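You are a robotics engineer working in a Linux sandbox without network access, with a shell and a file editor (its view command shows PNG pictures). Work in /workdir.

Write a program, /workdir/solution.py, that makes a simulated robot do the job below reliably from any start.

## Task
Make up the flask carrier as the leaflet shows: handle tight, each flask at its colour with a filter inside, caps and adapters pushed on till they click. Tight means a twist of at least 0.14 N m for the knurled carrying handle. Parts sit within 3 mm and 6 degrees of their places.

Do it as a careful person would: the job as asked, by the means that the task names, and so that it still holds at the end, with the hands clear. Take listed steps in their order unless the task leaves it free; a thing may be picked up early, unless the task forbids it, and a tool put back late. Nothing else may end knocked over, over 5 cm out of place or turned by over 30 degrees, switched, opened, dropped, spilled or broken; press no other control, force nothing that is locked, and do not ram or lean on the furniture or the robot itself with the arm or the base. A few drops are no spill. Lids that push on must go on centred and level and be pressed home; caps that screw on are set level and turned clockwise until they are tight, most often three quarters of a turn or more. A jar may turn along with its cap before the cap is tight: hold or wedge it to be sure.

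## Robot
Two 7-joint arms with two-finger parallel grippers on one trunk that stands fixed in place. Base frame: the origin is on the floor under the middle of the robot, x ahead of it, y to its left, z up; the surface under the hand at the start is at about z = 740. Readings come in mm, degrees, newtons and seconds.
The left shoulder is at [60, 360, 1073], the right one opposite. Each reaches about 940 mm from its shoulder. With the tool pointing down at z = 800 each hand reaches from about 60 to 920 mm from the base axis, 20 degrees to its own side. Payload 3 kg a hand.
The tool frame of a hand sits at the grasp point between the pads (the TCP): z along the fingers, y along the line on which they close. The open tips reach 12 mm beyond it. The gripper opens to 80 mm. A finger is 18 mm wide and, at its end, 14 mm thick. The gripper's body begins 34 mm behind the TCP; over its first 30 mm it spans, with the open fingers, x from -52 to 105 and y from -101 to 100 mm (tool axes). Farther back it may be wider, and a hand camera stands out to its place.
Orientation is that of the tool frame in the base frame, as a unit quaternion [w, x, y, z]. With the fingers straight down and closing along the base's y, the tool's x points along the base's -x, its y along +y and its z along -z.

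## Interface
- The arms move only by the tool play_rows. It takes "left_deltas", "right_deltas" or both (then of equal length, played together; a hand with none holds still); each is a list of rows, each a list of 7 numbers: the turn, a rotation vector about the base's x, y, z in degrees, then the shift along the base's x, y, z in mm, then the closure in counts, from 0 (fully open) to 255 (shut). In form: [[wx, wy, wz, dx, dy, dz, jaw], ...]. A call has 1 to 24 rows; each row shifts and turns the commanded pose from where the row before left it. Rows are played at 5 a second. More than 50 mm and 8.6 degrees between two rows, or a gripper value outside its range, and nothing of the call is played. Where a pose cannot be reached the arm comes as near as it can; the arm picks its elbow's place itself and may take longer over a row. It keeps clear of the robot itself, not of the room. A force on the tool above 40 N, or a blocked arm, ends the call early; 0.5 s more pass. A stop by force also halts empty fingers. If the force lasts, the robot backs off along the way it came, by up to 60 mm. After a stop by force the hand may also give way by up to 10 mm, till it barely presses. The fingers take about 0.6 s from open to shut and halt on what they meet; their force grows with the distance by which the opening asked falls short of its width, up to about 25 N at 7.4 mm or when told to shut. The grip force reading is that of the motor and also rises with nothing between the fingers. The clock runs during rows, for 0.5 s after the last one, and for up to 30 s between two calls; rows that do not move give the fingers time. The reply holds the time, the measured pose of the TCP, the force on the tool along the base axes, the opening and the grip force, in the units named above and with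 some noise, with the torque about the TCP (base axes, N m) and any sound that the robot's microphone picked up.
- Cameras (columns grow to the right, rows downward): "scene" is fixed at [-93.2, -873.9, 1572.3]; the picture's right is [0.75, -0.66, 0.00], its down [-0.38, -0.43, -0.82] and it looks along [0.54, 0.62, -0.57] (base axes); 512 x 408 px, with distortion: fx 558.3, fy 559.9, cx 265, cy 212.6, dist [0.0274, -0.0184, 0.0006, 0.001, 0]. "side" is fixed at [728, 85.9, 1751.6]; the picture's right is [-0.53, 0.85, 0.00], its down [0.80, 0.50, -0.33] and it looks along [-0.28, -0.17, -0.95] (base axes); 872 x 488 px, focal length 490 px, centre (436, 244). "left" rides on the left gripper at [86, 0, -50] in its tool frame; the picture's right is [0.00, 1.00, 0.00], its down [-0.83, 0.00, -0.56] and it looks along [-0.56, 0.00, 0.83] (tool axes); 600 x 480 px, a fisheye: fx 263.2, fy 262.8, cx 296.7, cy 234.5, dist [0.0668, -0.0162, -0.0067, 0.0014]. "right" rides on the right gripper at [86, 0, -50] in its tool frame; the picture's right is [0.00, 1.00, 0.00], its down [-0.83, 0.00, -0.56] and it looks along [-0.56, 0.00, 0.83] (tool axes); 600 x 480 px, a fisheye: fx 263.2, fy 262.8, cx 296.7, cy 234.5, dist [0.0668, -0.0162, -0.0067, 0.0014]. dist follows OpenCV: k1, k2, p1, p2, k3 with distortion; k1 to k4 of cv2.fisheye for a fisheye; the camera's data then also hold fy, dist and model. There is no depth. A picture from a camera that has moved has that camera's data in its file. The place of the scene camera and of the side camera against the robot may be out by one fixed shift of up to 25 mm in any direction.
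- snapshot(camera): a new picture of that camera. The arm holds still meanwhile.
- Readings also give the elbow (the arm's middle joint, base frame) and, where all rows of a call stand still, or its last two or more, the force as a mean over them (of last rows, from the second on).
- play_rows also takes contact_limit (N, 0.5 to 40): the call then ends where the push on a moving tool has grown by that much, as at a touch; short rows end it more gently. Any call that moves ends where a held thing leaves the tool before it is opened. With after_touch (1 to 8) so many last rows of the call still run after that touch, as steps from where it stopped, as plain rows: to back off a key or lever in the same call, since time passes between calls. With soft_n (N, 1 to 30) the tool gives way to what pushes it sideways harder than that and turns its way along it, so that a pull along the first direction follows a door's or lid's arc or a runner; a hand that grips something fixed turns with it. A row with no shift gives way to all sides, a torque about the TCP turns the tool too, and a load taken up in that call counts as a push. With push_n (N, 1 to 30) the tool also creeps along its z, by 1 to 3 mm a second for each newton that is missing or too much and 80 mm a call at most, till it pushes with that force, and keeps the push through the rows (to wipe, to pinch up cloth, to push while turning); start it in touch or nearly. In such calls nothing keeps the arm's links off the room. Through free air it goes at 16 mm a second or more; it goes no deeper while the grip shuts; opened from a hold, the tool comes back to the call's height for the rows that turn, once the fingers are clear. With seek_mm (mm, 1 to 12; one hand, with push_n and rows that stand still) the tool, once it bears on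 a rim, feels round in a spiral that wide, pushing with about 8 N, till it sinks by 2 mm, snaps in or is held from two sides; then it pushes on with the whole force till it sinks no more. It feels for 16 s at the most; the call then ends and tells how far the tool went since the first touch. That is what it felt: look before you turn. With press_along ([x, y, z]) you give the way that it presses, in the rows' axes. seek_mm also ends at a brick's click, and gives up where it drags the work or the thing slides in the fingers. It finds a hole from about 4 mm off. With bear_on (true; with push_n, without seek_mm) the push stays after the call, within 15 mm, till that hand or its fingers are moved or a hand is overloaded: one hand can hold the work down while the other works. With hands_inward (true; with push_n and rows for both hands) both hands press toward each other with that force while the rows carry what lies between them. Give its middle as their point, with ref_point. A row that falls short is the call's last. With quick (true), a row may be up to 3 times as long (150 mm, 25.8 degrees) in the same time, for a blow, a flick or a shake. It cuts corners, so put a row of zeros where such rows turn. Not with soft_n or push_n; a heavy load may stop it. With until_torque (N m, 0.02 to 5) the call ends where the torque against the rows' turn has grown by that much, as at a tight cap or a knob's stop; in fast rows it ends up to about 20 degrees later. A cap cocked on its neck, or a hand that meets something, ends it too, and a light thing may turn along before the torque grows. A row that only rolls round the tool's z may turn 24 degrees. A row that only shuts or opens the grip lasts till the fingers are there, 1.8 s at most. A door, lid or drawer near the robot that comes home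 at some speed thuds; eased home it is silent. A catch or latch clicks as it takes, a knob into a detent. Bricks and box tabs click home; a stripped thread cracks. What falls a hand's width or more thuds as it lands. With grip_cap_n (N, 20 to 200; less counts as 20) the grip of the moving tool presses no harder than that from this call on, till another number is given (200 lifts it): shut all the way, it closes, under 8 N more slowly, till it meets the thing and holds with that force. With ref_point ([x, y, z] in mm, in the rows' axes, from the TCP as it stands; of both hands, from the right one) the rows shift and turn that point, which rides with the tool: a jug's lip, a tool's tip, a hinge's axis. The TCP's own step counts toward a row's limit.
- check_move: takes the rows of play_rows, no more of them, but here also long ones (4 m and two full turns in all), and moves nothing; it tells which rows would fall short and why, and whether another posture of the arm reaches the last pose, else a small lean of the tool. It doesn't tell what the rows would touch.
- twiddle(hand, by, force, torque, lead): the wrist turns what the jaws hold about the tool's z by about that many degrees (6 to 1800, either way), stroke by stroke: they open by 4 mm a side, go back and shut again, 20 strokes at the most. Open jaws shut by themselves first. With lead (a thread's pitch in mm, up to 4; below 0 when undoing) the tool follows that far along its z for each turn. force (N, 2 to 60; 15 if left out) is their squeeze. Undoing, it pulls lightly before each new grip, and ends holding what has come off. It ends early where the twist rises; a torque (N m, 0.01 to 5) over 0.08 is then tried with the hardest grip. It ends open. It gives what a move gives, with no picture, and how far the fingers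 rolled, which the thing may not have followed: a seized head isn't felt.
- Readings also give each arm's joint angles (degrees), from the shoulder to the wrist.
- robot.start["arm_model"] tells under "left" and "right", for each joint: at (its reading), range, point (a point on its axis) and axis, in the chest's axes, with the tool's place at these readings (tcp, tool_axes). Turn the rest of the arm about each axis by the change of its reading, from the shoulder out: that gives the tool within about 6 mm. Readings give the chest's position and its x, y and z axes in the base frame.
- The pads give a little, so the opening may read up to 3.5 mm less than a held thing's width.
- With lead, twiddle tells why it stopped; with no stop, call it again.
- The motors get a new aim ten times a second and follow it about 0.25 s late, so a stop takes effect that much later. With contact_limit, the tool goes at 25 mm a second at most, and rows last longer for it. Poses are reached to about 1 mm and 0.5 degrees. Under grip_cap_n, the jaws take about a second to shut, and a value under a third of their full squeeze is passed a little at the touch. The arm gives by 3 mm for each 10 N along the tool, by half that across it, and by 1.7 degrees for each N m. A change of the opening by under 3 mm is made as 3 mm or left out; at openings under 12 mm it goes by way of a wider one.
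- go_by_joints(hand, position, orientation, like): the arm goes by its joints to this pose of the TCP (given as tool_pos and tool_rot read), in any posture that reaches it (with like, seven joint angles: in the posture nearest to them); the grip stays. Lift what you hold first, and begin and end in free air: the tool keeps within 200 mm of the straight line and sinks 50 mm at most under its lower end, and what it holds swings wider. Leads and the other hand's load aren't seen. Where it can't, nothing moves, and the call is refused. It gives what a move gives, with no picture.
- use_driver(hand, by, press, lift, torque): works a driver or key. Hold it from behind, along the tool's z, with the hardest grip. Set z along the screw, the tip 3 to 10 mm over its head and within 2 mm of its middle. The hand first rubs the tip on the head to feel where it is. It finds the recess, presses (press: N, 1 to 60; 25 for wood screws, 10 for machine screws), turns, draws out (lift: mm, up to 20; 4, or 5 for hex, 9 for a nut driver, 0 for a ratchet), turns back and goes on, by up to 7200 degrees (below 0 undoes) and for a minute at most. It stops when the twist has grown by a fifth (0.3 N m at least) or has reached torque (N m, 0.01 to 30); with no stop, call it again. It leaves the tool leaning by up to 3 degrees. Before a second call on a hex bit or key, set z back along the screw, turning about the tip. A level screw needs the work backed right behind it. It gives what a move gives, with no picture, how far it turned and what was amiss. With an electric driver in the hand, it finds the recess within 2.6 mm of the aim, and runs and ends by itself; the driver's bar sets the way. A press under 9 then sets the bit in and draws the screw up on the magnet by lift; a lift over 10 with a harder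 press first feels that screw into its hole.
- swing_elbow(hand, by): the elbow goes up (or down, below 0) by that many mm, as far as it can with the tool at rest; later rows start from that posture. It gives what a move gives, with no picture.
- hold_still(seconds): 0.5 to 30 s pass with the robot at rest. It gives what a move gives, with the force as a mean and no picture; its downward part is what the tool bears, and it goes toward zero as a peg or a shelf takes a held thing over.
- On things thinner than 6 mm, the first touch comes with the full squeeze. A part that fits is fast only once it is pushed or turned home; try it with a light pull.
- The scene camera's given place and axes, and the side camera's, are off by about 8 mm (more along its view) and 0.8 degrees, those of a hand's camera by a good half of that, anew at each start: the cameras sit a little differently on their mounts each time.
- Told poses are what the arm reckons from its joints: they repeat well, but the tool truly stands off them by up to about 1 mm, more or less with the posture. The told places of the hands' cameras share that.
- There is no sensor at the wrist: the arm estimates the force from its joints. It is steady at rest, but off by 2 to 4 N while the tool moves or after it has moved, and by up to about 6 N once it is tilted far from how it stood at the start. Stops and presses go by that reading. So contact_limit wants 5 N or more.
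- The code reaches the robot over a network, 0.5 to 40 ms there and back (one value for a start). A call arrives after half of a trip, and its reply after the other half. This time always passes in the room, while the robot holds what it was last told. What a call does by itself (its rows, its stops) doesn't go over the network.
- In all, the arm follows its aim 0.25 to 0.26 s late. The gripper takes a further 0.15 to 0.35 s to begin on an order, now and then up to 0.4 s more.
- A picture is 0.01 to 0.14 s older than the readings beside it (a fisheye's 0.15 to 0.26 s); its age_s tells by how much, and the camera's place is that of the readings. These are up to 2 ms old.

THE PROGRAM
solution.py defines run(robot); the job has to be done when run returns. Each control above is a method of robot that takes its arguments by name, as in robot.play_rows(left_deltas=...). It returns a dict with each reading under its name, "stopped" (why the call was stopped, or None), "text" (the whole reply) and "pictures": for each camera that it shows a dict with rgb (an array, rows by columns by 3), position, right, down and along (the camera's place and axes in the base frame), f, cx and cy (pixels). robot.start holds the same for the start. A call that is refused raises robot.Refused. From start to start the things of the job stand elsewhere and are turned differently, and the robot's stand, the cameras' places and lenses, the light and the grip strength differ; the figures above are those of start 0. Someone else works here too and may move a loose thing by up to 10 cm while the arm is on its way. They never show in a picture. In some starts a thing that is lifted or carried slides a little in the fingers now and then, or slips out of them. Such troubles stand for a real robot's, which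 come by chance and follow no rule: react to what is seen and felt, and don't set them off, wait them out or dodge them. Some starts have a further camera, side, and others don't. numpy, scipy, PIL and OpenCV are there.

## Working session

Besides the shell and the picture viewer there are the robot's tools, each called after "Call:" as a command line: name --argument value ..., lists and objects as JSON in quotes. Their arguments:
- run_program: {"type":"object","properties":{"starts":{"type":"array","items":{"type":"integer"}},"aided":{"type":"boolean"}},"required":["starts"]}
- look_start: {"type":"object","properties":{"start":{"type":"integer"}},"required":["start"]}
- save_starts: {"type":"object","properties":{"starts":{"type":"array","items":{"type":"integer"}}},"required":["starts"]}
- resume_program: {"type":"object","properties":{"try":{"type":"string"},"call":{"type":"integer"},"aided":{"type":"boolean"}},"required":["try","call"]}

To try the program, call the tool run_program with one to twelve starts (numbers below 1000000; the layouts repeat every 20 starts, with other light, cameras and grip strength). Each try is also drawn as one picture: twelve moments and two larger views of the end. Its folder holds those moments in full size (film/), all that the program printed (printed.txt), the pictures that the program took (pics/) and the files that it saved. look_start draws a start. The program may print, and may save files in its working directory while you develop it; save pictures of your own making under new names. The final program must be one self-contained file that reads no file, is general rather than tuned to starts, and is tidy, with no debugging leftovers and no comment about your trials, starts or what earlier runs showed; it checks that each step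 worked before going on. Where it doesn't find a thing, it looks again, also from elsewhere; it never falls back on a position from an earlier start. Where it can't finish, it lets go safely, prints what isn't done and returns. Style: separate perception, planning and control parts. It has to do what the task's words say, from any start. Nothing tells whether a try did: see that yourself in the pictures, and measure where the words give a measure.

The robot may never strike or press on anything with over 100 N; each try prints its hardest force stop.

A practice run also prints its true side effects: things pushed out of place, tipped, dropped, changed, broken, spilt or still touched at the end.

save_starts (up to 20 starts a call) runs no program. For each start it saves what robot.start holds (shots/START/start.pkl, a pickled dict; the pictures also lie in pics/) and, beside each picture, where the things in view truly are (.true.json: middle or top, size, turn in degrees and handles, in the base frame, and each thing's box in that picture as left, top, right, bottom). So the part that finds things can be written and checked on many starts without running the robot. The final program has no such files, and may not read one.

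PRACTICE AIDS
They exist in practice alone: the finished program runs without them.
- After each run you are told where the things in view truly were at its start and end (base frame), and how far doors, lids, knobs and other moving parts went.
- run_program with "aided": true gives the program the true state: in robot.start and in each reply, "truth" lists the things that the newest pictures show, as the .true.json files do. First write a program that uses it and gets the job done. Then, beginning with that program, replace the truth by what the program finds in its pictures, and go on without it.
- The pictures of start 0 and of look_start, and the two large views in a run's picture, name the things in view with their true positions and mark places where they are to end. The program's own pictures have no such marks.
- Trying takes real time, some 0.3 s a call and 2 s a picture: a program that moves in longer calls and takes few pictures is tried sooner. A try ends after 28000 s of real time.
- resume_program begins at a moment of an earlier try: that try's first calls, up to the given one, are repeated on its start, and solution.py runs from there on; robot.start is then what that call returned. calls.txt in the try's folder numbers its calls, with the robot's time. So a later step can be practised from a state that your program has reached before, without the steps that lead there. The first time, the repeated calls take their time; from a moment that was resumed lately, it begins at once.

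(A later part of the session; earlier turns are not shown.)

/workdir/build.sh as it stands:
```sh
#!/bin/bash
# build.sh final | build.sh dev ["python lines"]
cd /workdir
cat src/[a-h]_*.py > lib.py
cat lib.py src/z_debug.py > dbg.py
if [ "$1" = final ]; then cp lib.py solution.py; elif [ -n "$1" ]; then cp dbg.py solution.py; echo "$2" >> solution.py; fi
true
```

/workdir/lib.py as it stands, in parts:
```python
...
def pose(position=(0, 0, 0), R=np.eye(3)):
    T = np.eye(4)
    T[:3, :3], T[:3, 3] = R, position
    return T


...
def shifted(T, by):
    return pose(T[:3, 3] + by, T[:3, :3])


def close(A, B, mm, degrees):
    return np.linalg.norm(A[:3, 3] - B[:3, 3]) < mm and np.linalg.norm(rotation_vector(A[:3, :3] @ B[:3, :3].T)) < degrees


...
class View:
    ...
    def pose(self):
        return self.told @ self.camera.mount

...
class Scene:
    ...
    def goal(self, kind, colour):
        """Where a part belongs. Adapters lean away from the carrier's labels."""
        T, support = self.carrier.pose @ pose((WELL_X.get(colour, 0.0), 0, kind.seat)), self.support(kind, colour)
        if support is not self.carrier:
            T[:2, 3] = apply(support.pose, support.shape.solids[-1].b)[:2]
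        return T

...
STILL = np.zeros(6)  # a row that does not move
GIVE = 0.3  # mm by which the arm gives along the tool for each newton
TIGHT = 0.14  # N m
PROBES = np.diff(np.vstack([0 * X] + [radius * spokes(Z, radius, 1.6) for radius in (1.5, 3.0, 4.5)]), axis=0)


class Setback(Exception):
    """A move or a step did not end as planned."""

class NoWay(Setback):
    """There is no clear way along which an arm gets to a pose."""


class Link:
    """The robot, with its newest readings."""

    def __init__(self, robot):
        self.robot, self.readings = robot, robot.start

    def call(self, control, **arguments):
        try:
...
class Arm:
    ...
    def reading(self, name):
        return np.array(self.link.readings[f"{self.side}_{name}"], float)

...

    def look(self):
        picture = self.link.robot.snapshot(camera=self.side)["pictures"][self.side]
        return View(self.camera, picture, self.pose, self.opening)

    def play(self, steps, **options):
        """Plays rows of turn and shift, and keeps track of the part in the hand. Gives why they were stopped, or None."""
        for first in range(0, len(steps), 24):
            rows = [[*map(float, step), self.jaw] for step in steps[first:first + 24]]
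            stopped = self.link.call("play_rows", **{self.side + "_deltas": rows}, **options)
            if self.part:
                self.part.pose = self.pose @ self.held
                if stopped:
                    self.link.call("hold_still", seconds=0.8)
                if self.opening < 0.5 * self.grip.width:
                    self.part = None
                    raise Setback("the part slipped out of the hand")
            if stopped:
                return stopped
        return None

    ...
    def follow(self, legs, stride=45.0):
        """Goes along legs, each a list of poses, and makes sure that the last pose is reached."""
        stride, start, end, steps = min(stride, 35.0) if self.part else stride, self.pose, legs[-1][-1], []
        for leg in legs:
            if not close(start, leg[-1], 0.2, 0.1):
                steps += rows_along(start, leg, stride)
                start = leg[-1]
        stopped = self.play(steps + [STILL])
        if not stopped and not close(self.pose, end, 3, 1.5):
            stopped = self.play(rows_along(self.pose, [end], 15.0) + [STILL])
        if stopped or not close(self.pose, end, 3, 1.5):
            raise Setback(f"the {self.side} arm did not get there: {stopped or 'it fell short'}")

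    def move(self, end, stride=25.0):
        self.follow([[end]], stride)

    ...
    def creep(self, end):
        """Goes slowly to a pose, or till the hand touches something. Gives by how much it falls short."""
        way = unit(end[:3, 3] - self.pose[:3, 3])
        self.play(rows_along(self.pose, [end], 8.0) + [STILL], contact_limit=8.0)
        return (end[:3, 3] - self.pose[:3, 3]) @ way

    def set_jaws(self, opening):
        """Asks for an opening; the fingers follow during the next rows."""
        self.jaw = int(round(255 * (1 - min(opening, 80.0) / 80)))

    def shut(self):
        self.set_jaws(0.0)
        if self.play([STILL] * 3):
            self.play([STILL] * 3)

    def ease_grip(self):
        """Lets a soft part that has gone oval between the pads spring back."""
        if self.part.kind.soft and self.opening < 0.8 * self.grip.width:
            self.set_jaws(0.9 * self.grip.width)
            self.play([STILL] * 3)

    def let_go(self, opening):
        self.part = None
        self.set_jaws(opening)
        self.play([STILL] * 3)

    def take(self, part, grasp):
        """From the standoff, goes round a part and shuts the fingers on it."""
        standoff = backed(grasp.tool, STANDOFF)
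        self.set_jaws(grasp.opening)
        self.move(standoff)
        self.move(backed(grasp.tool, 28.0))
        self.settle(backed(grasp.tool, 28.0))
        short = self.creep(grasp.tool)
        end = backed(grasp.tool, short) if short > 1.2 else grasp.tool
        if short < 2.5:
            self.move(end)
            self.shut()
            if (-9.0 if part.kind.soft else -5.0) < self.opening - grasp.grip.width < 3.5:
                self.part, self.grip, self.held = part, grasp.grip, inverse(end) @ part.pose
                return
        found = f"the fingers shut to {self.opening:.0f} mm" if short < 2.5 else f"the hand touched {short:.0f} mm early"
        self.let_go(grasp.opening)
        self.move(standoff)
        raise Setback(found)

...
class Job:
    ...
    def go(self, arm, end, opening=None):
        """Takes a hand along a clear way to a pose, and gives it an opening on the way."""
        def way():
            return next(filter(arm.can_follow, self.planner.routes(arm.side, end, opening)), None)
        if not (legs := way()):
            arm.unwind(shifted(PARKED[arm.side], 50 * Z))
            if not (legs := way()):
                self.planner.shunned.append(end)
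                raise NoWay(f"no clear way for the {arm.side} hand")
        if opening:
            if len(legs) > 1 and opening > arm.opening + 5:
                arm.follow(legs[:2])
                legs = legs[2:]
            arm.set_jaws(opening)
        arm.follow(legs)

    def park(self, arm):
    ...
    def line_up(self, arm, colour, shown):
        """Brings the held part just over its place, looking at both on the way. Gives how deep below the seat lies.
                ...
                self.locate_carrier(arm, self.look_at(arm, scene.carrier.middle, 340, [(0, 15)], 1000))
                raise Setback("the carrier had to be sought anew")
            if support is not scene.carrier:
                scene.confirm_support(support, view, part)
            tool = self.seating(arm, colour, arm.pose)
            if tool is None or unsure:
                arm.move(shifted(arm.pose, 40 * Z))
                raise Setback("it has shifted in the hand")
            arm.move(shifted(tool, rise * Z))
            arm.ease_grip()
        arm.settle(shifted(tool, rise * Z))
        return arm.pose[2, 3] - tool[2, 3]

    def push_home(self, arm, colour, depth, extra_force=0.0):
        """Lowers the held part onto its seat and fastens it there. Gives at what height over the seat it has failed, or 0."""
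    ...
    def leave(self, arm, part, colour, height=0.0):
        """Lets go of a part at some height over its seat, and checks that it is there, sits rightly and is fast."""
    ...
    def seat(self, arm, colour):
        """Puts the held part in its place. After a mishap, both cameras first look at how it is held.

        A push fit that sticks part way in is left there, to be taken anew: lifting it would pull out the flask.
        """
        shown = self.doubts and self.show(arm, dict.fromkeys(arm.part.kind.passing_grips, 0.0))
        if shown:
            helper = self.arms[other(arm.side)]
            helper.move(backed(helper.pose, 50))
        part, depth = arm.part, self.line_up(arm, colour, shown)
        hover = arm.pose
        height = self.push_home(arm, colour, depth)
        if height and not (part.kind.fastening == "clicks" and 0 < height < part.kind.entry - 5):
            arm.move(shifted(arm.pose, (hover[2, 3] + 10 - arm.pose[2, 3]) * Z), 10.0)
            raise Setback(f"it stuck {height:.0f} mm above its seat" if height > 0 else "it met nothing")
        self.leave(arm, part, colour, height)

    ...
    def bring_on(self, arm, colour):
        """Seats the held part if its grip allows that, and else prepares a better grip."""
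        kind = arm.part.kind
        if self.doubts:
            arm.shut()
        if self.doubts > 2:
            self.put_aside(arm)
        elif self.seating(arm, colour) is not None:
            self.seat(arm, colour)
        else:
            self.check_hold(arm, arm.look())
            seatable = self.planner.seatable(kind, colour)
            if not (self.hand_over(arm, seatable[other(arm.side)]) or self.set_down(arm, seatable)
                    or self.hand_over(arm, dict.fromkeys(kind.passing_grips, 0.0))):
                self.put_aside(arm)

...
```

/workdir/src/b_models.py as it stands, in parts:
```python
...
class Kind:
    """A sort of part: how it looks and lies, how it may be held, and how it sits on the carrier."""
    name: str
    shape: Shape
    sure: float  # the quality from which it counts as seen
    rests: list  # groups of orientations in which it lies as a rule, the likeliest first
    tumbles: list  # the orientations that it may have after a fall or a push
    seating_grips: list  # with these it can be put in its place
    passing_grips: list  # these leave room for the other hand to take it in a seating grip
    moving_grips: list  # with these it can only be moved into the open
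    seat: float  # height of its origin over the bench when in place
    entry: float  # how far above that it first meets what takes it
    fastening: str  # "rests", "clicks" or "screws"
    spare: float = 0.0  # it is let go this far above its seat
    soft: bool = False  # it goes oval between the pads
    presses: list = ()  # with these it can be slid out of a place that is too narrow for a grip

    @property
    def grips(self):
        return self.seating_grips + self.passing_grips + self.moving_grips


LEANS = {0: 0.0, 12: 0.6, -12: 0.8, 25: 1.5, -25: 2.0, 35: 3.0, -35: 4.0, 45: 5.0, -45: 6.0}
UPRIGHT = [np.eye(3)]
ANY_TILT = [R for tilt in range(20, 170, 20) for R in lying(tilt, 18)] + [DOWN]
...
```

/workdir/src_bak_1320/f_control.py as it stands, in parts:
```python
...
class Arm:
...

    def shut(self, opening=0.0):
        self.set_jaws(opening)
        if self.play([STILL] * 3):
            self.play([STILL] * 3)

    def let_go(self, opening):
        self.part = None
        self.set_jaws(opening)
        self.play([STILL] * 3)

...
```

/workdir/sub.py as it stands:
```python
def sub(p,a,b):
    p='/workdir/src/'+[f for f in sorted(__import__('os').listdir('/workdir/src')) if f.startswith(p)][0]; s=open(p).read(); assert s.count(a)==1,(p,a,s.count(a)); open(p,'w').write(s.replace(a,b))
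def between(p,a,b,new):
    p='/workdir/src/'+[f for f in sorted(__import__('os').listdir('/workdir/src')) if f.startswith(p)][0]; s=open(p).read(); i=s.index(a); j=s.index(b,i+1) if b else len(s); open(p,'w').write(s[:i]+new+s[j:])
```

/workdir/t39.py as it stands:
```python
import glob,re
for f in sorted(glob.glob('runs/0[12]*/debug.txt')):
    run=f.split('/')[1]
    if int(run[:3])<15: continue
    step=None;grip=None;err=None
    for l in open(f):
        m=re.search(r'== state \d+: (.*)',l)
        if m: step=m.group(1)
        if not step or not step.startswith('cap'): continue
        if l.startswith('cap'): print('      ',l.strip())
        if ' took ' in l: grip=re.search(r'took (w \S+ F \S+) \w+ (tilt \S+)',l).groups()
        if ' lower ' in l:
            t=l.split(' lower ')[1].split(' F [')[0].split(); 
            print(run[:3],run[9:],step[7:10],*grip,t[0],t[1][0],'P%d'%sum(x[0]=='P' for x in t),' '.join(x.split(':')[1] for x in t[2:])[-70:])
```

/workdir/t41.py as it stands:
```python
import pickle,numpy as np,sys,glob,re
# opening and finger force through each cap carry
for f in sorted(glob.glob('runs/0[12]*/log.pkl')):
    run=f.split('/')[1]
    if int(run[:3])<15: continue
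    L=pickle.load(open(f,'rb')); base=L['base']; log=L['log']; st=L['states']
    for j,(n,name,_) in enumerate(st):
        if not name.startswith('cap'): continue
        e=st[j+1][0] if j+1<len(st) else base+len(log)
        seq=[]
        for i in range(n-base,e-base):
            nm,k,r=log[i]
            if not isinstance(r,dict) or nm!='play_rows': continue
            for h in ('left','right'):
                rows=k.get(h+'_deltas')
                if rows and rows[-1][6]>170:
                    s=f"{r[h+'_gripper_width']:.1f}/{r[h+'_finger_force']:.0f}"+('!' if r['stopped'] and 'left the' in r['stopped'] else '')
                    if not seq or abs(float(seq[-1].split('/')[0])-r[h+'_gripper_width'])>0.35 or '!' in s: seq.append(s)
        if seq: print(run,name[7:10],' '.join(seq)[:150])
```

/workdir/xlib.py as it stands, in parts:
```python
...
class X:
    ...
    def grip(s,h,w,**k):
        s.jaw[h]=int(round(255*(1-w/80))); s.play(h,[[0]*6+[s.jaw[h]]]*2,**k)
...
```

```bash
cd /workdir && cp -r src src_bak_1540 && cat sub.py && cat > e2.py <<'EOF'
from sub import *
sub('f_', '''class NoWay(Setback):
    """There is no clear way along which an arm gets to a pose."""
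''', '''class NoWay(Setback):
    """There is no clear way along which an arm gets to a pose."""


class Slip(Setback):
    """A part has slipped out of the hand."""


class Bump(Setback):
    """A move was stopped because the hand ran into something."""
''')
sub('f_', '''TIGHT = 0.14  # N m
''', '''TIGHT = 0.14  # N m
PINCH = 4.0  # mm by which the fingers are asked to close on a soft part; more would make it too oval to go on
''')
sub('f_', '''    def look(self):
''', '''    @property
    def slack(self):
        """Whether the fingers have got to an opening at which they should bear on a part, and feel nothing."""
        return self.jaw < 255 and self.reading("finger_force") < 1.5

    def look(self):
''')
sub('f_', '''                if self.opening < 0.5 * self.grip.width:
                    self.part = None
                    raise Setback("the part slipped out of the hand")
''', '''                if self.slack:
                    self.shut()
                if self.opening < 0.5 * self.grip.width:
                    self.part = None
                    raise Slip("the part slipped out of the hand")
''')
sub('f_', '''        if stopped or not close(self.pose, end, 3, 1.5):
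            raise Setback(f"the {self.side} arm did not get there: {stopped or 'it fell short'}")
''', '''        if stopped and "force" in stopped:
            raise Bump(f"the {self.side} hand ran into something")
        if stopped or not close(self.pose, end, 3, 1.5):
            raise Setback(f"the {self.side} arm did not get there: {stopped or 'it fell short'}")
''')
between('f_', '    def shut(self):', '    def let_go(self', '''    def shut(self, opening=0.0):
        """Shuts the fingers to an opening, and all the way if they feel nothing there."""
        self.set_jaws(opening)
        if self.play([STILL] * 3):
            self.play([STILL] * 3)
        if self.slack:
            self.shut()

''')
sub('f_', '''            self.shut()
            if (-9.0''', '''            self.shut(grasp.grip.width - PINCH if part.kind.soft else 0.0)
            if (-9.0''')
sub('g_', '''            arm.move(shifted(tool, rise * Z))
            arm.ease_grip()
''', '''            if arm.creep(shifted(tool, rise * Z)) > 3:
                arm.move(shifted(arm.pose, 40 * Z))
                raise Setback("something is in the way")
''')
sub('g_', '''        if self.doubts:
            arm.shut()
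''', '')
sub('g_', '''        if opening:
            if len(legs) > 1 and opening > arm.opening + 5:
                arm.follow(legs[:2])
                legs = legs[2:]
            arm.set_jaws(opening)
        arm.follow(legs)
''', '''        try:
            if opening and len(legs) > 1 and opening > arm.opening + 5:
                arm.follow(legs[:2])
                legs = legs[2:]
            if opening:
                arm.set_jaws(opening)
            arm.follow(legs)
        except Bump:
            self.planner.shunned.append(end)
            arm.creep(shifted(arm.pose, 60 * Z))
            raise
''')
sub('g_', '''        part, depth = arm.part, self.line_up(arm, colour, shown)
        hover = arm.pose
        height = self.push_home(arm, colour, depth)
        if height and not (part.kind.fastening == "clicks" and 0 < height < part.kind.entry - 5):
''', '''        part, kind = arm.part, arm.part.kind
        try:
            depth = self.line_up(arm, colour, shown)
            hover, height = arm.pose, self.push_home(arm, colour, depth)
        except Slip:
            if np.linalg.norm((part.pose - self.scene.goal(kind, colour))[:2, 3]) < 15:
                self.leave(arm, part, colour, 0.0 if kind.fastening == "rests" else 0.6 * kind.entry)
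            raise
        if height and not (kind.fastening == "clicks" and 0 < height < kind.entry - 5):
''')
sub('g_', '''        A push fit that sticks part way in is left there, to be taken anew: lifting it would pull out the flask.
''', '''        A push fit that sticks part way in is left there, to be taken anew: lifting it would pull out the flask.
        A part that slips just over its place is first sought there.
''')
EOF
python3 e2.py && cat mock.py | head -150; grep -n "stopped" runs/02[2-4]*/debug.txt | grep -o "stopped=.*" | cut -c1-110 | sed 's/[0-9]\+/N/g' | sort | uniq -c | sort -rn
```

```text
def sub(p,a,b):
    p='/workdir/src/'+[f for f in sorted(__import__('os').listdir('/workdir/src')) if f.startswith(p)][0]; s=open(p).read(); assert s.count(a)==1,(p,a,s.count(a)); open(p,'w').write(s.replace(a,b))
def between(p,a,b,new):
    p='/workdir/src/'+[f for f in sorted(__import__('os').listdir('/workdir/src')) if f.startswith(p)][0]; s=open(p).read(); i=s.index(a); j=s.index(b,i+1) if b else len(s); open(p,'w').write(s[:i]+new+s[j:])
"""kinematic mock with perfect perception: python mock.py <first step> <seed|-1> names..."""
from rp import *
import time, types, copy
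from t26 import advance
class World:
    Refused=Refused
    def __init__(s,R,job,out):
        s.start=R.start; s.out=out; s.job=job; s.T={h:job.arms[h].pose for h in SIDES}; s.w={h:80. for h in SIDES}; s.hold={h:None for h in SIDES}; s.t=0; s.n=0; s.warned=set(); s.rng=np.random.default_rng(1)
        sc=job.scene; s.sc=Scene(); s.sc.carrier,s.sc.tray,s.sc.mat,s.sc.leaflet=sc.carrier,sc.tray,sc.mat,sc.leaflet
        s.sc.loose=[copy.copy(t) for t in sc.loose+list(sc.seated.values())]; s.fixed=set(s.sc.loose[len(sc.loose):]); s.quiet=False
    def say(s,*a): s.out.append(f'  t{s.t:.0f} '+' '.join(map(str,a)))
    def warn(s,key,*a):
        if key not in s.warned: s.warned.add(key); s.say('!!!',key,*a)
    def reply(s):
        r=dict(stopped=None,text='')
        for h in SIDES: r.update({h+'_tool_pos':s.T[h][:3,3],h+'_tool_rot':np.roll(Rotation.from_matrix(s.T[h][:3,:3]).as_quat(),1),h+'_gripper_width':s.w[h],h+'_mean force':[0,0,0],h+'_finger_force':0})
        return r
    def check(s,h):
        T=s.T[h]; mine=s.hold[h] and s.hold[h][0]
        m=s.job.arms[h].reach.margin(T)
        if m<-3: s.warn(f'reach {h}',m,T[:3,3].round())
        if s.quiet: return
        for th in s.sc.things(mine):
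            if np.linalg.norm(th.middle-T[:3,3])>th.shape.reach+200: continue
            nm=th.kind.name if th.kind else 'fixture'
            g=gap(hand_boxes(s.w[h]),T,th.skin,False)
            if g<-2.0: s.warn(f'hand {h} hits {nm}',round(g,1),T[:3,3].round())
            if mine and (th.kind or th is not s.sc.tray or not mine.in_hole) and th.holds(mine.skin+Z).sum()>3: s.warn(f'{mine.kind.name} hits {nm}',th.holds(mine.skin+Z).sum(),T[:3,3].round())
        g=gap(hand_boxes(s.w[h]),T,hand_skin(s.T[other(h)],s.w[other(h)]))
        if g<-1: s.warn(f'hand {h} hits other hand or bench',g)
        if mine and mine.middle[0]<s.sc.bench()[0,0]-30 : s.warn('near edge',mine.middle.round())
    def jaw(s,h,c):
        w=80*(1-c/255); T=s.T[h]
        if s.hold[h] and w>s.w[h]+1:
            th=s.hold[h][0]; s.hold[h]=None
            if not(s.hold[other(h)]) and th not in s.fixed: th.pose=toppled(th.shape,th.pose,s.sc.surface)
        if not s.hold[h] and c==255 and s.w[h]>1.5:
            for th in s.sc.loose:
                P=apply(inverse(T),th.skin); P=P[(abs(P[:,0])<9)&(abs(P[:,2]-2)<10)&(abs(P[:,1])<s.w[h]/2+1)]
                if len(P): s.hold[h]=(th,inverse(T)@th.pose); s.w[h]=min(np.ptp(P[:,1]),s.w[h]); s.w[h]=s.expect if abs(s.expect-s.w[h])<8 else s.w[h]; break
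        if not s.hold[h]: s.w[h]=w
    def play_rows(s,**k):
        for h in SIDES:
            for row in k.get(h+'_deltas',()):
                assert np.linalg.norm(row[3:6])<=50 and np.linalg.norm(row[:3])<=8.6,row
                s.jaw(h,row[6]); s.t+=.2
                for _ in range(3):
                    s.T[h]=pose(s.T[h][:3,3]+np.array(row[3:6])/3,turn(row[:3],1/3)@s.T[h][:3,:3])
                    if s.hold[h]: s.hold[h][0].pose=s.T[h]@s.hold[h][1]
                    if any(row[:6]): s.check(h)
                if s.hold[h] and s.hold[h][0].middle[2]>900: s.hold[h][0].in_hole=False
        s.t+=.5; return s.reply()
    def check_move(s,**k):
        for h in SIDES:
            T=s.T[h]; assert len(k.get(h+'_deltas',()))<=24
            for row in k.get(h+'_deltas',()):
                T=pose(T[:3,3]+row[3:6],turn(row[:3],1)@T[:3,:3])
                if s.job.arms[h].reach.margin(T)<-3: return dict(text=f'{h} hand would fall short')
        return dict(text='ok')
    def hold_still(s,**k): return s.reply()
    def go_by_joints(s,hand,position,orientation,like):
        s.say('unwind',hand); s.T[hand]=pose(position,Rotation.from_quat(np.roll(orientation,-1)).as_matrix()); return s.reply()
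    def near(s,thing):
        c=[t for t in s.sc.loose if t.kind is thing.kind and np.linalg.norm(t.middle-thing.middle)<30]
        return min(c,key=lambda t:np.linalg.norm(t.middle-thing.middle)) if c else None
W=None
def _confirm(sc,th,*a):
    t=W.near(th)
    if t: th.pose=t.pose.copy()
    return bool(t)
def _discover(sc,kind,views,corners,total,*a):
    for t in W.sc.loose:
        if t.kind is kind and t not in W.fixed and (t.middle[:2]>corners[0]).all() and (t.middle[:2]<corners[1]).all() and all(np.linalg.norm(t.middle-o.middle)>10 for o in sc.loose) and len(sc.loose_of(kind))<total: sc.loose.append(copy.copy(t))
_real=Scene.discover
Scene.confirm=Scene.confirm_held=Scene.confirm_seated=_confirm; Scene.discover=_discover
Scene.confirm_carrier=Scene.confirm_support=lambda *a:True
Arm.look=lambda a:None
def _lower(a,depth,entry,lowest,force):
    W.quiet=True; a.move(shifted(a.pose,-depth*Z)); W.quiet=False; W.fixed.add(W.hold[a.side][0]); return 0.,True,14.
Arm.lower=_lower
def _screw(a): a.part=None; return True
Arm.screw_down=_screw
def _slide(a,tool,steps):
    th=min(W.sc.loose,key=lambda t:np.linalg.norm(t.skin-tool[:3,3],axis=1).min()); way=np.sum(steps,axis=0); a.move(backed(tool,STANDOFF))
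    for ang in (W.rng.normal(0,15),0):
        T=toppled(th.shape,pose(tool[:3,3]+way,turn(Z,ang))@pose(-tool[:3,3])@th.pose,W.sc.surface)
        if all(o.holds(apply(T,th.shape.skin)+Z).sum()<3 for o in W.sc.things(th)): break
    th.pose=T; W.T[a.side]=shifted(backed(tool,STANDOFF),way); a.link.readings=W.reply(); W.t+=15; W.say('slid',way,'to',th.middle.round()); return way
Arm.slide=_slide
dbg._wrap(Arm,'take',lambda a,r,dt,p,g:W.say('took',p.middle.round(),g.side,g.grip.tilt,g.grip.point.round(),f'cost {g.cost:.0f}'),lambda a,p,g:setattr(W,'expect',g.grip.width))
dbg._wrap(Job,'set_down',lambda j,r,dt,*a,**k:r and W.say('set down',j.scene.loose[-1].middle.round()))
def _print(*a):
    W.say('>>',*a); W.n+=1
    if 'no way to take' in a[0] or W.n>7:
        raise Stop(a[0])
class Stop(Exception): pass
dbg.print=_print
def _slow(cls,name):
    dbg._wrap(cls,name,lambda s,r,dt,*a,**k:dt>25 and W.say('SLOW',name,round(dt)))
_slow(Planner,'plan')
def _before(j,k,c):
    pickle.dump(dbg._state(j),open(f'mk/{W.tag}.pkl','wb'))
    if time.process_time()-W.t0>400: raise Stop('cpu')
dbg._wrap(Job,'choose',before=_before)
def scatter(sc,kind,rng,p=0.8):
    for th in sc.loose_of(kind):
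        if rng.random()>p: continue
        for _ in range(200):
            R=turn(Z,rng.uniform(0,360))@(turn(Y,rng.choice([90,-90]))@turn(Z,rng.choice([0,0,0,0,0,0,90,-90])) if kind in(ADAPTER_KIND,HANDLE_KIND) or rng.random()<LIE else np.eye(3))
            c=th.middle[:2]+rng.uniform(-90,90,2); T=resting_on(th.shape,R,np.array([*c,TABLE_Z+40])); T=toppled(th.shape,T,sc.surface); t=Thing(th.shape,T,kind)
            if sc.overhang(t.skin)<35 and cKDTree(t.skin).query(np.vstack([o.skin for o in sc.things(th) if o.kind or o is sc.leaflet]))[0].min()>3 and sc.carrier.holds(t.skin).sum()<2 and (kind is ADAPTER_KIND or t.tilt<25 or t.tilt>80) and t.skin[:,2].min()<750:
                th.pose,th.in_hole=T,False; break
LIE=0
def one(args):
    global W
    name,first,last,seed=args; R=Run(name); Scene.discover=_real; j=advance(R,first); Scene.discover=_discover; sc=j.scene; out=[]; t0=time.process_time()
    j.done=set(sc.seated); j.fastened=set(j.done)
    if seed>=0:
        rng=np.random.default_rng([seed,int(name[-2:].strip('t'))])
        for kind in dict(STEPS[first:last]): scatter(sc,kind,rng)
    W=World(R,j,out); W.tag=f'{name}_{seed}'; W.t0=t0; j.link.robot=W; j.link.readings=W.reply(); ok='OK'
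    try:
        for step in STEPS[first:last]:
            n=len(out); j.do_step(*step); W.warned.clear()
            if all('took' in o for o in out[n:]) and len(out)-n<=2: del out[n:]
            elif len(out)>n: out.insert(n,' '+step_name(*step))
    except (Setback,Stop) as e: ok='FAILED '+str(e)
    if ok=='OK': j.finish()
    return '\n'.join([f'== {name} seed {seed}: {ok} t {W.t:.0f} cpu {time.process_time()-t0:.0f}']+out)
ALL=['017_start1','022_start42','019_start43','019_start44','018_start45','017_start6','017_start7','022_start48','019_start49','019_start50','019_start51','019_start52','019_start53','019_start54','019_start55','019_start56','018_start40']
if __name__=='__main__':
    from multiprocessing import Pool
    cv2.setNumThreads(1)
    first,last=map(int,sys.argv[1].split(':'))
    with Pool(2) as p:
        for s in p.imap_unordered(one,[(n,first,last,int(sd)) for sd in sys.argv[2].split(',') for n in sys.argv[3:] or ALL]): print(s,flush=True)
     78 stopped=None heard=snap
     38 stopped=stopped in row N (right hand): the force on the tool changed by as much as was asked; the commanded po
     18 stopped=the twist at the wrist rose to the torque asked for heard=None
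     15 stopped=stopped in row N (left hand): the force on the tool passed its limit at N N (the readings are from af
      9 stopped=stopped in row N (left hand): the held thing left the tool; the commanded pose is now the measured one
      6 stopped=stopped in row N (right hand): the held thing left the tool; the commanded pose is now the measured on
      3 stopped=stopped in row N (right hand): the force on the tool passed its limit at N N (the readings are from a
      2 stopped=stopped in row N (right hand): the held thing left the tool; the commanded pose is now the measured o
      1 stopped=stopped in row N (left hand): the force on the tool passed its limit at N N (the readings are from 
      1 stopped=stopped in row N (left hand): the force on the tool changed by as much as was asked; the commanded pos
      1 stopped=None heard=thud, thud
      1 stopped=None heard=thud
```

```bash
cd /workdir && cat > e2.py <<'EOF'
from sub import *
sub('f_', '''        if stopped and "force" in stopped:
''', '''        if stopped and "left the tool" not in stopped:
''')
EOF
python3 e2.py && ./build.sh dev "pass" && time OMP_NUM_THREADS=1 python3 mock.py 0:17 -1 017_start1 022_start42 | tail -30
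```

```text
== 022_start42 seed -1: OK t 560 cpu 75
 adapter at yellow
  t408 took [ 779. -374.  750.] right -90 [ 0. 23. 70.] cost 36
  t417 set down [ 571. -307.  754.]
  t428 took [ 571. -307.  754.] right 90 [ 0.  0. 12.] cost 20
  t450 took [ 589.    3. 1016.] left -3 [ 0.  0. 50.] cost 15
 adapter at green
  t495 slid [ 0. 48.  0.] to [ 723. -176.  748.]
  t516 took [ 723. -176.  748.] right 90 [ 0.  0. 12.] cost 25
  t536 took [ 589.    3. 1016.] left -3 [ 0.  0. 50.] cost 20
== 017_start1 seed -1: OK t 619 cpu 99
 adapter at blue
  t364 took [ 529. -403.  755.] right -90 [ 0. 23. 70.] cost 33
  t374 set down [ 460. -200.  748.]
  t393 took [ 460. -200.  748.] left 90 [ 0.  0. 12.] cost 17
  t413 took [ 485.    6. 1028.] right 25 [ 0.  0. 44.] cost 5
 adapter at yellow
  t442 took [ 604. -266.  750.] right -90 [ 0. 23. 70.] cost 35
  t451 set down [ 500. -200.  748.]
  t470 took [ 500. -200.  748.] left 90 [ 0.  0. 12.] cost 18
  t490 took [ 485.    6. 1028.] right 25 [ 0.  0. 44.] cost 5
 adapter at green
  t529 slid [  0. -40.   0.] to [ 654. -477.  748.]
  t547 took [ 654. -477.  748.] right -90 [ 0.  0. 28.] cost 31
  t557 set down [ 500. -160.  748.]
  t576 took [ 500. -160.  748.] left 90 [ 0.  0. 12.] cost 17
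  t597 took [ 485.    6. 1028.] right 25 [ 0.  0. 44.] cost 5
real	1m41.127s
user	2m53.034s
sys	0m2.039s
```

Call:
run_program --starts '[69,71,73,74]' --aided true

```text
start 69: the program ran to its end; ended at 1227 s after 836 calls; force stops 1, the hardest at 40 N; side effects: none; picture: runs/025_start69/film.png
truly, at the start (base frame, mm): flask carrier middle [525.0, -67.0, 758.0], turned 9.0 degrees; red-taped flask middle [652.0, 292.0, 799.0], turned -90.0 degrees; white filter insert middle [439.0, -223.0, 753.0], turned -85.0 degrees; blue-taped flask middle [586.0, 292.0, 799.0], turned -90.0 degrees; white filter insert middle [445.0, -294.0, 753.0], turned -85.0 degrees; yellow-taped flask middle [652.0, 208.0, 799.0], turned -90.0 degrees; white filter insert middle [498.0, -217.0, 753.0], turned -85.0 degrees; green-taped flask middle [586.0, 208.0, 799.0], turned -90.0 degrees; white filter insert middle [511.0, -313.0, 753.0], turned 122.0 degrees; knurled carrying handle middle [658.0, -239.0, 824.0], turned -85.0 degrees; brown rubber cap middle [448.0, 292.0, 769.0], turned -90.0 degrees; angled steel adapter middle [573.0, -204.0, 790.0], turned -85.0 degrees; brown rubber cap middle [429.0, 189.0, 769.0], turned -14.0 degrees; angled steel adapter middle [578.0, -325.0, 753.0], turned -81.0 degrees; brown rubber cap middle [517.0, 348.0, 766.0], turned 56.0 degrees; angled steel adapter middle [635.0, -199.0, 790.0], turned -85.0 degrees
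truly, at the end (base frame, mm): flask carrier middle [525.0, -68.0, 758.0], turned 9.0 degrees; red-taped flask middle [418.0, -85.0, 801.0], turned -126.0 degrees; white filter insert middle [478.0, -75.0, 854.0], turned -46.0 degrees; blue-taped flask middle [478.0, -76.0, 801.0], turned -125.0 degrees; white filter insert middle [573.0, -60.0, 854.0], turned -164.0 degrees; yellow-taped flask middle [573.0, -60.0, 801.0], turned 144.0 degrees; white filter insert middle [418.0, -86.0, 854.0], turned -60.0 degrees; green-taped flask middle [631.0, -51.0, 801.0], turned -112.0 degrees; white filter insert middle [631.0, -51.0, 854.0], turned 160.0 degrees; knurled carrying handle middle [525.0, -68.0, 834.0], turned -66.0 degrees; brown rubber cap middle [573.0, -60.0, 863.0], turned 129.0 degrees; angled steel adapter middle [415.0, -68.0, 911.0], turned 10.0 degrees; brown rubber cap middle [478.0, -76.0, 863.0], turned -36.0 degrees; angled steel adapter middle [627.0, -33.0, 911.0], turned 13.0 degrees; brown rubber cap middle [631.0, -51.0, 863.0], turned 19.0 degrees; angled steel adapter middle [570.0, -42.0, 911.0], turned 10.0 degrees
adapter at red: it has shifted in the hand
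The carrier is made up.

start 71: the program ran to its end; ended at 1411 s after 972 calls; force stops 0; side effects: none; picture: runs/025_start71/film.png
truly, at the start (base frame, mm): flask carrier middle [548.0, -69.0, 758.0], turned 143.0 degrees; red-taped flask middle [740.0, 194.0, 793.0], turned 127.0 degrees; white filter insert middle [442.0, -331.0, 753.0], turned -90.0 degrees; blue-taped flask middle [586.0, 192.0, 799.0], turned -90.0 degrees; white filter insert middle [441.0, -403.0, 753.0], turned -90.0 degrees; yellow-taped flask middle [652.0, 108.0, 799.0], turned -90.0 degrees; white filter insert middle [502.0, -332.0, 753.0], turned -90.0 degrees; green-taped flask middle [586.0, 108.0, 799.0], turned -90.0 degrees; white filter insert middle [513.0, -422.0, 753.0], turned -104.0 degrees; knurled carrying handle middle [658.0, -369.0, 824.0], turned -90.0 degrees; brown rubber cap middle [448.0, 192.0, 769.0], turned -90.0 degrees; angled steel adapter middle [637.0, -242.0, 749.0], turned 136.0 degrees; brown rubber cap middle [417.0, 97.0, 769.0], turned -167.0 degrees; angled steel adapter middle [576.0, -410.0, 790.0], turned -90.0 degrees; brown rubber cap middle [516.0, 192.0, 769.0], turned -90.0 degrees; angled steel adapter middle [682.0, -284.0, 749.0], turned 70.0 degrees
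truly, at the end (base frame, mm): flask carrier middle [548.0, -69.0, 758.0], turned 143.0 degrees; red-taped flask middle [634.0, -134.0, 801.0], turned 76.0 degrees; white filter insert middle [463.0, -4.0, 854.0], turned -86.0 degrees; blue-taped flask middle [587.0, -98.0, 801.0], turned -37.0 degrees; yellow-taped flask middle [511.0, -40.0, 801.0], turned -101.0 degrees; white filter insert middle [635.0, -134.0, 854.0], turned -83.0 degrees; green-taped flask middle [463.0, -4.0, 801.0], turned -97.0 degrees; white filter insert middle [586.0, -98.0, 854.0], turned 9.0 degrees; knurled carrying handle middle [548.0, -69.0, 834.0], turned -52.0 degrees; brown rubber cap middle [587.0, -98.0, 863.0], turned -37.0 degrees; angled steel adapter middle [452.0, -18.0, 911.0], turned 143.0 degrees; brown rubber cap middle [511.0, -40.0, 863.0], turned -176.0 degrees; angled steel adapter middle [623.0, -148.0, 911.0], turned 142.0 degrees; brown rubber cap middle [634.0, -134.0, 863.0], turned -112.0 degrees; angled steel adapter middle [576.0, -113.0, 911.0], turned 143.0 degrees; brown rubber cap middle [463.0, -4.0, 863.0], turned -67.0 degrees
filter at red: the fingers shut to 0 mm
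adapter at yellow: the hand touched 22 mm early
adapter at yellow: it is turned by 4 degrees
The carrier is made up.

start 73: the program ran to its end; ended at 1441 s after 964 calls; force stops 1, the hardest at 40 N; side effects: none; picture: runs/025_start73/film.png
truly, at the start (base frame, mm): flask carrier middle [596.0, -89.0, 758.0], turned 0.0 degrees; red-taped flask middle [798.0, 280.0, 793.0], turned 139.0 degrees; white filter insert middle [495.0, -269.0, 753.0], turned -90.0 degrees; blue-taped flask middle [650.0, 233.0, 799.0], turned -89.0 degrees; white filter insert middle [495.0, -341.0, 753.0], turned -90.0 degrees; yellow-taped flask middle [717.0, 150.0, 799.0], turned -89.0 degrees; white filter insert middle [587.0, -218.0, 750.0], turned -41.0 degrees; green-taped flask middle [651.0, 149.0, 799.0], turned -89.0 degrees; white filter insert middle [555.0, -340.0, 753.0], turned -90.0 degrees; knurled carrying handle middle [712.0, -305.0, 824.0], turned -90.0 degrees; brown rubber cap middle [512.0, 232.0, 769.0], turned -89.0 degrees; angled steel adapter middle [630.0, -263.0, 790.0], turned -90.0 degrees; brown rubber cap middle [499.0, 159.0, 769.0], turned 86.0 degrees; angled steel adapter middle [630.0, -347.0, 790.0], turned -90.0 degrees; brown rubber cap middle [580.0, 232.0, 769.0], turned -89.0 degrees; angled steel adapter middle [732.0, -238.0, 749.0], turned 37.0 degrees
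truly, at the end (base frame, mm): flask carrier middle [595.0, -89.0, 758.0], turned 0.0 degrees; red-taped flask middle [488.0, -90.0, 801.0], turned 94.0 degrees; white filter insert middle [488.0, -90.0, 854.0], turned -75.0 degrees; blue-taped flask middle [548.0, -90.0, 801.0], turned -119.0 degrees; white filter insert middle [548.0, -90.0, 854.0], turned -30.0 degrees; yellow-taped flask middle [644.0, -88.0, 801.0], turned 32.0 degrees; white filter insert middle [704.0, -88.0, 854.0], turned -87.0 degrees; green-taped flask middle [704.0, -88.0, 801.0], turned 16.0 degrees; white filter insert middle [644.0, -87.0, 854.0], turned 52.0 degrees; knurled carrying handle middle [595.0, -89.0, 834.0], turned -60.0 degrees; brown rubber cap middle [548.0, -90.0, 863.0], turned -105.0 degrees; angled steel adapter middle [548.0, -72.0, 911.0], turned 0.0 degrees; brown rubber cap middle [488.0, -90.0, 863.0], turned 72.0 degrees; angled steel adapter middle [488.0, -72.0, 911.0], turned 1.0 degrees; brown rubber cap middle [704.0, -88.0, 863.0], turned -120.0 degrees; angled steel adapter middle [703.0, -70.0, 911.0], turned 3.0 degrees
filter at blue: it has shifted in the hand
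filter at blue: it sits 4 mm too high
filter at yellow: it has shifted in the hand
filter at yellow: it sits 4 mm too high
The carrier is made up.

start 74: the program ran to its end; ended at 1221 s after 831 calls; force stops 0; side effects: none; picture: runs/025_start74/film.png
truly, at the start (base frame, mm): flask carrier middle [570.0, 10.0, 758.0], turned -160.0 degrees; red-taped flask middle [774.0, 224.0, 793.0], turned -58.0 degrees; white filter insert middle [495.0, -269.0, 753.0], turned -90.0 degrees; blue-taped flask middle [636.0, 242.0, 799.0], turned -90.0 degrees; white filter insert middle [495.0, -341.0, 753.0], turned -90.0 degrees; yellow-taped flask middle [702.0, 158.0, 799.0], turned -90.0 degrees; white filter insert middle [555.0, -269.0, 753.0], turned -90.0 degrees; green-taped flask middle [636.0, 158.0, 799.0], turned -90.0 degrees; white filter insert middle [555.0, -341.0, 753.0], turned -90.0 degrees; knurled carrying handle middle [712.0, -305.0, 824.0], turned -90.0 degrees; brown rubber cap middle [498.0, 242.0, 769.0], turned -90.0 degrees; angled steel adapter middle [630.0, -263.0, 790.0], turned -90.0 degrees; brown rubber cap middle [498.0, 158.0, 769.0], turned -90.0 degrees; angled steel adapter middle [630.0, -347.0, 790.0], turned -90.0 degrees; brown rubber cap middle [566.0, 242.0, 769.0], turned -90.0 degrees; angled steel adapter middle [740.0, -261.0, 749.0], turned 21.0 degrees
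truly, at the end (base frame, mm): flask carrier middle [570.0, 9.0, 758.0], turned -160.0 degrees; red-taped flask middle [672.0, 46.0, 801.0], turned -68.0 degrees; blue-taped flask middle [615.0, 26.0, 801.0], turned -85.0 degrees; yellow-taped flask middle [524.0, -7.0, 801.0], turned -55.0 degrees; white filter insert middle [525.0, -6.0, 854.0], turned -54.0 degrees; green-taped flask middle [468.0, -29.0, 801.0], turned -85.0 degrees; white filter insert middle [615.0, 26.0, 854.0], turned 80.0 degrees; knurled carrying handle middle [570.0, 9.0, 834.0], turned -54.0 degrees; brown rubber cap middle [672.0, 46.0, 863.0], turned -100.0 degrees; angled steel adapter middle [621.0, 9.0, 911.0], turned -161.0 degrees; brown rubber cap middle [524.0, -7.0, 863.0], turned -100.0 degrees; angled steel adapter middle [531.0, -24.0, 911.0], turned -160.0 degrees; brown rubber cap middle [615.0, 26.0, 863.0], turned 156.0 degrees; angled steel adapter middle [473.0, -45.0, 911.0], turned -164.0 degrees; brown rubber cap middle [468.0, -29.0, 863.0], turned -115.0 degrees; angled steel adapter middle [678.0, 29.0, 911.0], turned -158.0 degrees
The carrier is made up.
```

```bash
cd /workdir; grep -h "seated adapter" runs/02[2-5]*/debug.txt | grep -o "q .*" | cut -c1-120 | awk '{print $2,$4,$6,$8}' | tr '\n' ';'; echo; grep -n "passed its limit" runs/025*/debug.txt | cut -c1-150; python3 t41.py | grep ^025; python3 t39.py | grep ^025
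```

```text
0.50 0.5 1.3 2.1;0.28 0.2 1.6 2.3;0.33 5.0 7.8 8.3;0.37 0.2 5.5 8.3;0.46 0.8 8.9 8.3;0.48 -0.1 -1.1 -0.7;0.56 0.2 0.6 -0.2;0.59 0.1 0.9 0.8;0.45 0.3 -2.4 -1.1;0.46 0.2 -1.8 -1.1;0.54 3.6 0.5 -0.3;0.52 5.5 -0.1 -0.3;0.55 5.3 -0.7 -0.3;0.52 0.5 0.4 0.7;0.61 0.2 0.8 0.7;0.58 0.5 -0.9 0.7;0.48 0.2 -3.2 -6.4;0.51 1.0 -7.5 -6.4;0.54 0.9 -6.6 -6.4;0.50 0.6 0.7 0.6;0.54 0.3 -0.8 0.5;0.46 0.0 2.1 3.3;0.64 0.5 -3.3 -4.6;0.64 0.5 -3.3 -4.6;0.60 0.3 -4.3 -4.6;0.60 0.5 -0.4 -0.6;0.53 0.5 -0.6 -0.5;0.58 0.6 -0.8 -0.5;0.54 0.4 -0.7 0.5;0.48 0.3 1.0 0.4;0.06 -0.0 0.0 0.4;0.10 -0.0 0.0 0.4;0.04 -0.0 0.0 0.4;0.08 -0.0 0.0 0.4;0.05 -0.0 0.0 0.3;0.09 -0.0 0.0 0.3;0.06 -0.0 0.0 0.6;0.09 -0.0 0.0 0.6;0.06 -0.0 0.0 0.6;0.08 -0.0 0.0 0.6;0.53 0.4 -2.6 -3.4;0.49 0.4 -2.2 -3.4;0.20 -0.1 -4.1 0.5;0.44 1.0 0.9 0.5;0.60 0.3 -2.0 0.6;0.55 0.1 -4.0 -4.6;0.49 0.3 -4.3 -4.6;0.60 0.6 -4.6 -4.6;0.57 0.2 0.3 -0.6;0.57 0.4 0.0 -0.3;0.57 0.2 1.1 0.8;0.60 0.3 0.8 0.7;0.58 0.6 1.5 0.6;0.47 0.2 -1.3 -0.5;0.52 0.4 1.3 -0.5;0.59 0.5 0.0 -0.4;0.48 0.4 -2.1 -0.5;0.52 0.4 1.6 1.7;0.54 0.3 1.8 1.7;0.48 0.4 -0.8 -0.3;0.55 0.3 -1.5 -1.4;0.56 0.0 0.4 1.0;0.55 0.1 0.9 1.1;0.63 0.2 0.2 0.9;0.43 0.3 1.8 3.8;0.45 0.3 -0.8 -1.8;0.64 0.3 0.4 -0.8;0.59 0.5 3.8 0.1;0.51 0.5 4.1 0.1;0.54 0.6 4.6 0.1;0.53 0.1 1.7 0.1;0.39 0.4 1.0 0.0;0.68 0.6 1.5 0.7;0.69 0.5 -0.0 -0.2;0.64 0.6 -0.4 -0.3;0.63 0.7 2.2 2.7;0.54 0.2 1.0 70.0;0.53 0.3 -1.0 -0.9;0.59 0.4 -0.9 -0.8;0.50 0.4 -3.1 -4.1;0.46 1.0 -2.4 -4.1;
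runs/025_start69/debug.txt:274:   #751 t1114 [play_rows] stopped=stopped in row 8 (right hand): the force on the tool passed its limit at 40 N (the re
runs/025_start73/debug.txt:308:   #824 t1242 [play_rows] stopped=stopped in row 4 (right hand): the force on the tool passed its limit at 40 N (the re
025_start69 red 20.8/6 21.8/12 22.7/13 23.4/14
025_start69 blu 20.5/5 23.0/13
025_start69 yel 20.8/6 21.8/9 22.4/13 23.0/14
025_start69 gre 21.1/6 23.7/14
025_start71 red 20.2/8 21.1/15 21.8/17 22.5/20 22.9/21
025_start71 blu 19.3/37 20.7/12 22.1/19 22.5/20 23.2/24 23.6/23
025_start71 yel 20.4/7 22.9/25
025_start71 gre 19.3/37 23.6/24
025_start73 red 20.5/6 22.3/16 23.2/20
025_start73 blu 20.1/5! 22.6/16
025_start73 yel 20.5/5 21.7/13 22.3/16 22.9/19
025_start73 gre 20.1/5 22.9/20
025_start74 red 20.5/5 23.0/17
025_start74 blu 20.5/5 21.1/7 21.7/13 22.4/15 23.0/19
025_start74 yel 20.4/7 23.0/20
025_start74 gre 20.5/7 23.7/23
025 69 red w 20.8 F 5.5 tilt 0 -1.0 T P0 -1 -1 -0 -2 -0 -2 -0 0 -1 -1 -2 -0 4 5 8 10* 13 5
025 69 blu w 20.5 F 5.3 tilt 0 0.1 T P0 -3 -0 0 -2 -2 -1 -1 -1 -1 -2 -1 3 5 8 9* 12 3
025 69 yel w 20.8 F 5.6 tilt 0 -0.6 T P0 -1 -1 -0 0 0 1 2 3 2 2 2 1 3 5 7 9 11 13 14* 7
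025 69 gre w 21.1 F 5.7 tilt 0 -1.0 T P0 -1 -1 0 -0 0 2 1 1 1 1 1 2 5 8 9 10 11 11* 12 14 8
025 71 red w 20.2 F 7.9 tilt 0 0.2 T P0 -1 -1 -2 -0 3 2 2 7 3 2 -1 0 4 6 8 9* 11 13 7
025 71 blu w 19.3 F 37.2 tilt 0 0.6 T P0 -1 -0 0 1 2 2 3 4 1 1 0 1 3 5 9 10* 11 15 4
025 71 yel w 20.4 F 6.8 tilt 0 -1.1 T P0 1 2 1 2 2 2 2 2 2 1 1 3 6 8 9 10* 11 15 17 9
025 71 gre w 19.3 F 37.0 tilt 0 -0.8 T P0 2 2 3 3 3 3 3 2 2 2 3 3 6 9 10 11* 13 15 17 9
025 73 red w 20.5 F 5.7 tilt 0 -0.4 T P0 -1 -1 -1 -1 -1 -0 0 1 1 -1 0 2 5 7 10 12* 15 4
025 73 blu w 20.1 F 6.0 tilt 0 0.2 T P0 1 1 1 1 1 0 1 3 8 10 10 12 13 14 10* 11 12 14 16 10
025 73 yel w 20.5 F 4.9 tilt 12 -0.6 T P0 -1 -1 -1 -0 0 -0 -1 2 8 8 10 12 12 13 15 15 16 7* 9 13 5
025 73 gre w 20.1 F 5.2 tilt 12 0.0 T P0 1 1 1 2 2 1 1 1 1 3 6 7 8 10 12 13* 14 16 11
025 74 red w 20.5 F 5.4 tilt 0 0.6 T P0 -0 -1 -0 1 0 -0 0 2 -0 1 2 4 7 8 10 12 13* 15 8
025 74 blu w 20.5 F 5.0 tilt 0 0.1 T P0 -1 -1 -2 0 2 1 1 3 2 -1 2 5 6 8 10 10* 12 14 8
025 74 yel w 20.4 F 6.8 tilt 0 -0.0 T P0 1 1 -1 -0 -0 0 2 0 1 1 1 2 5 7 8 10 11* 15 6
025 74 gre w 20.5 F 7.3 tilt 0 0.2 T P0 1 2 -1 -2 0 -0 -0 -0 -0 0 2 6 7 9 10* 12 14 18 6
```

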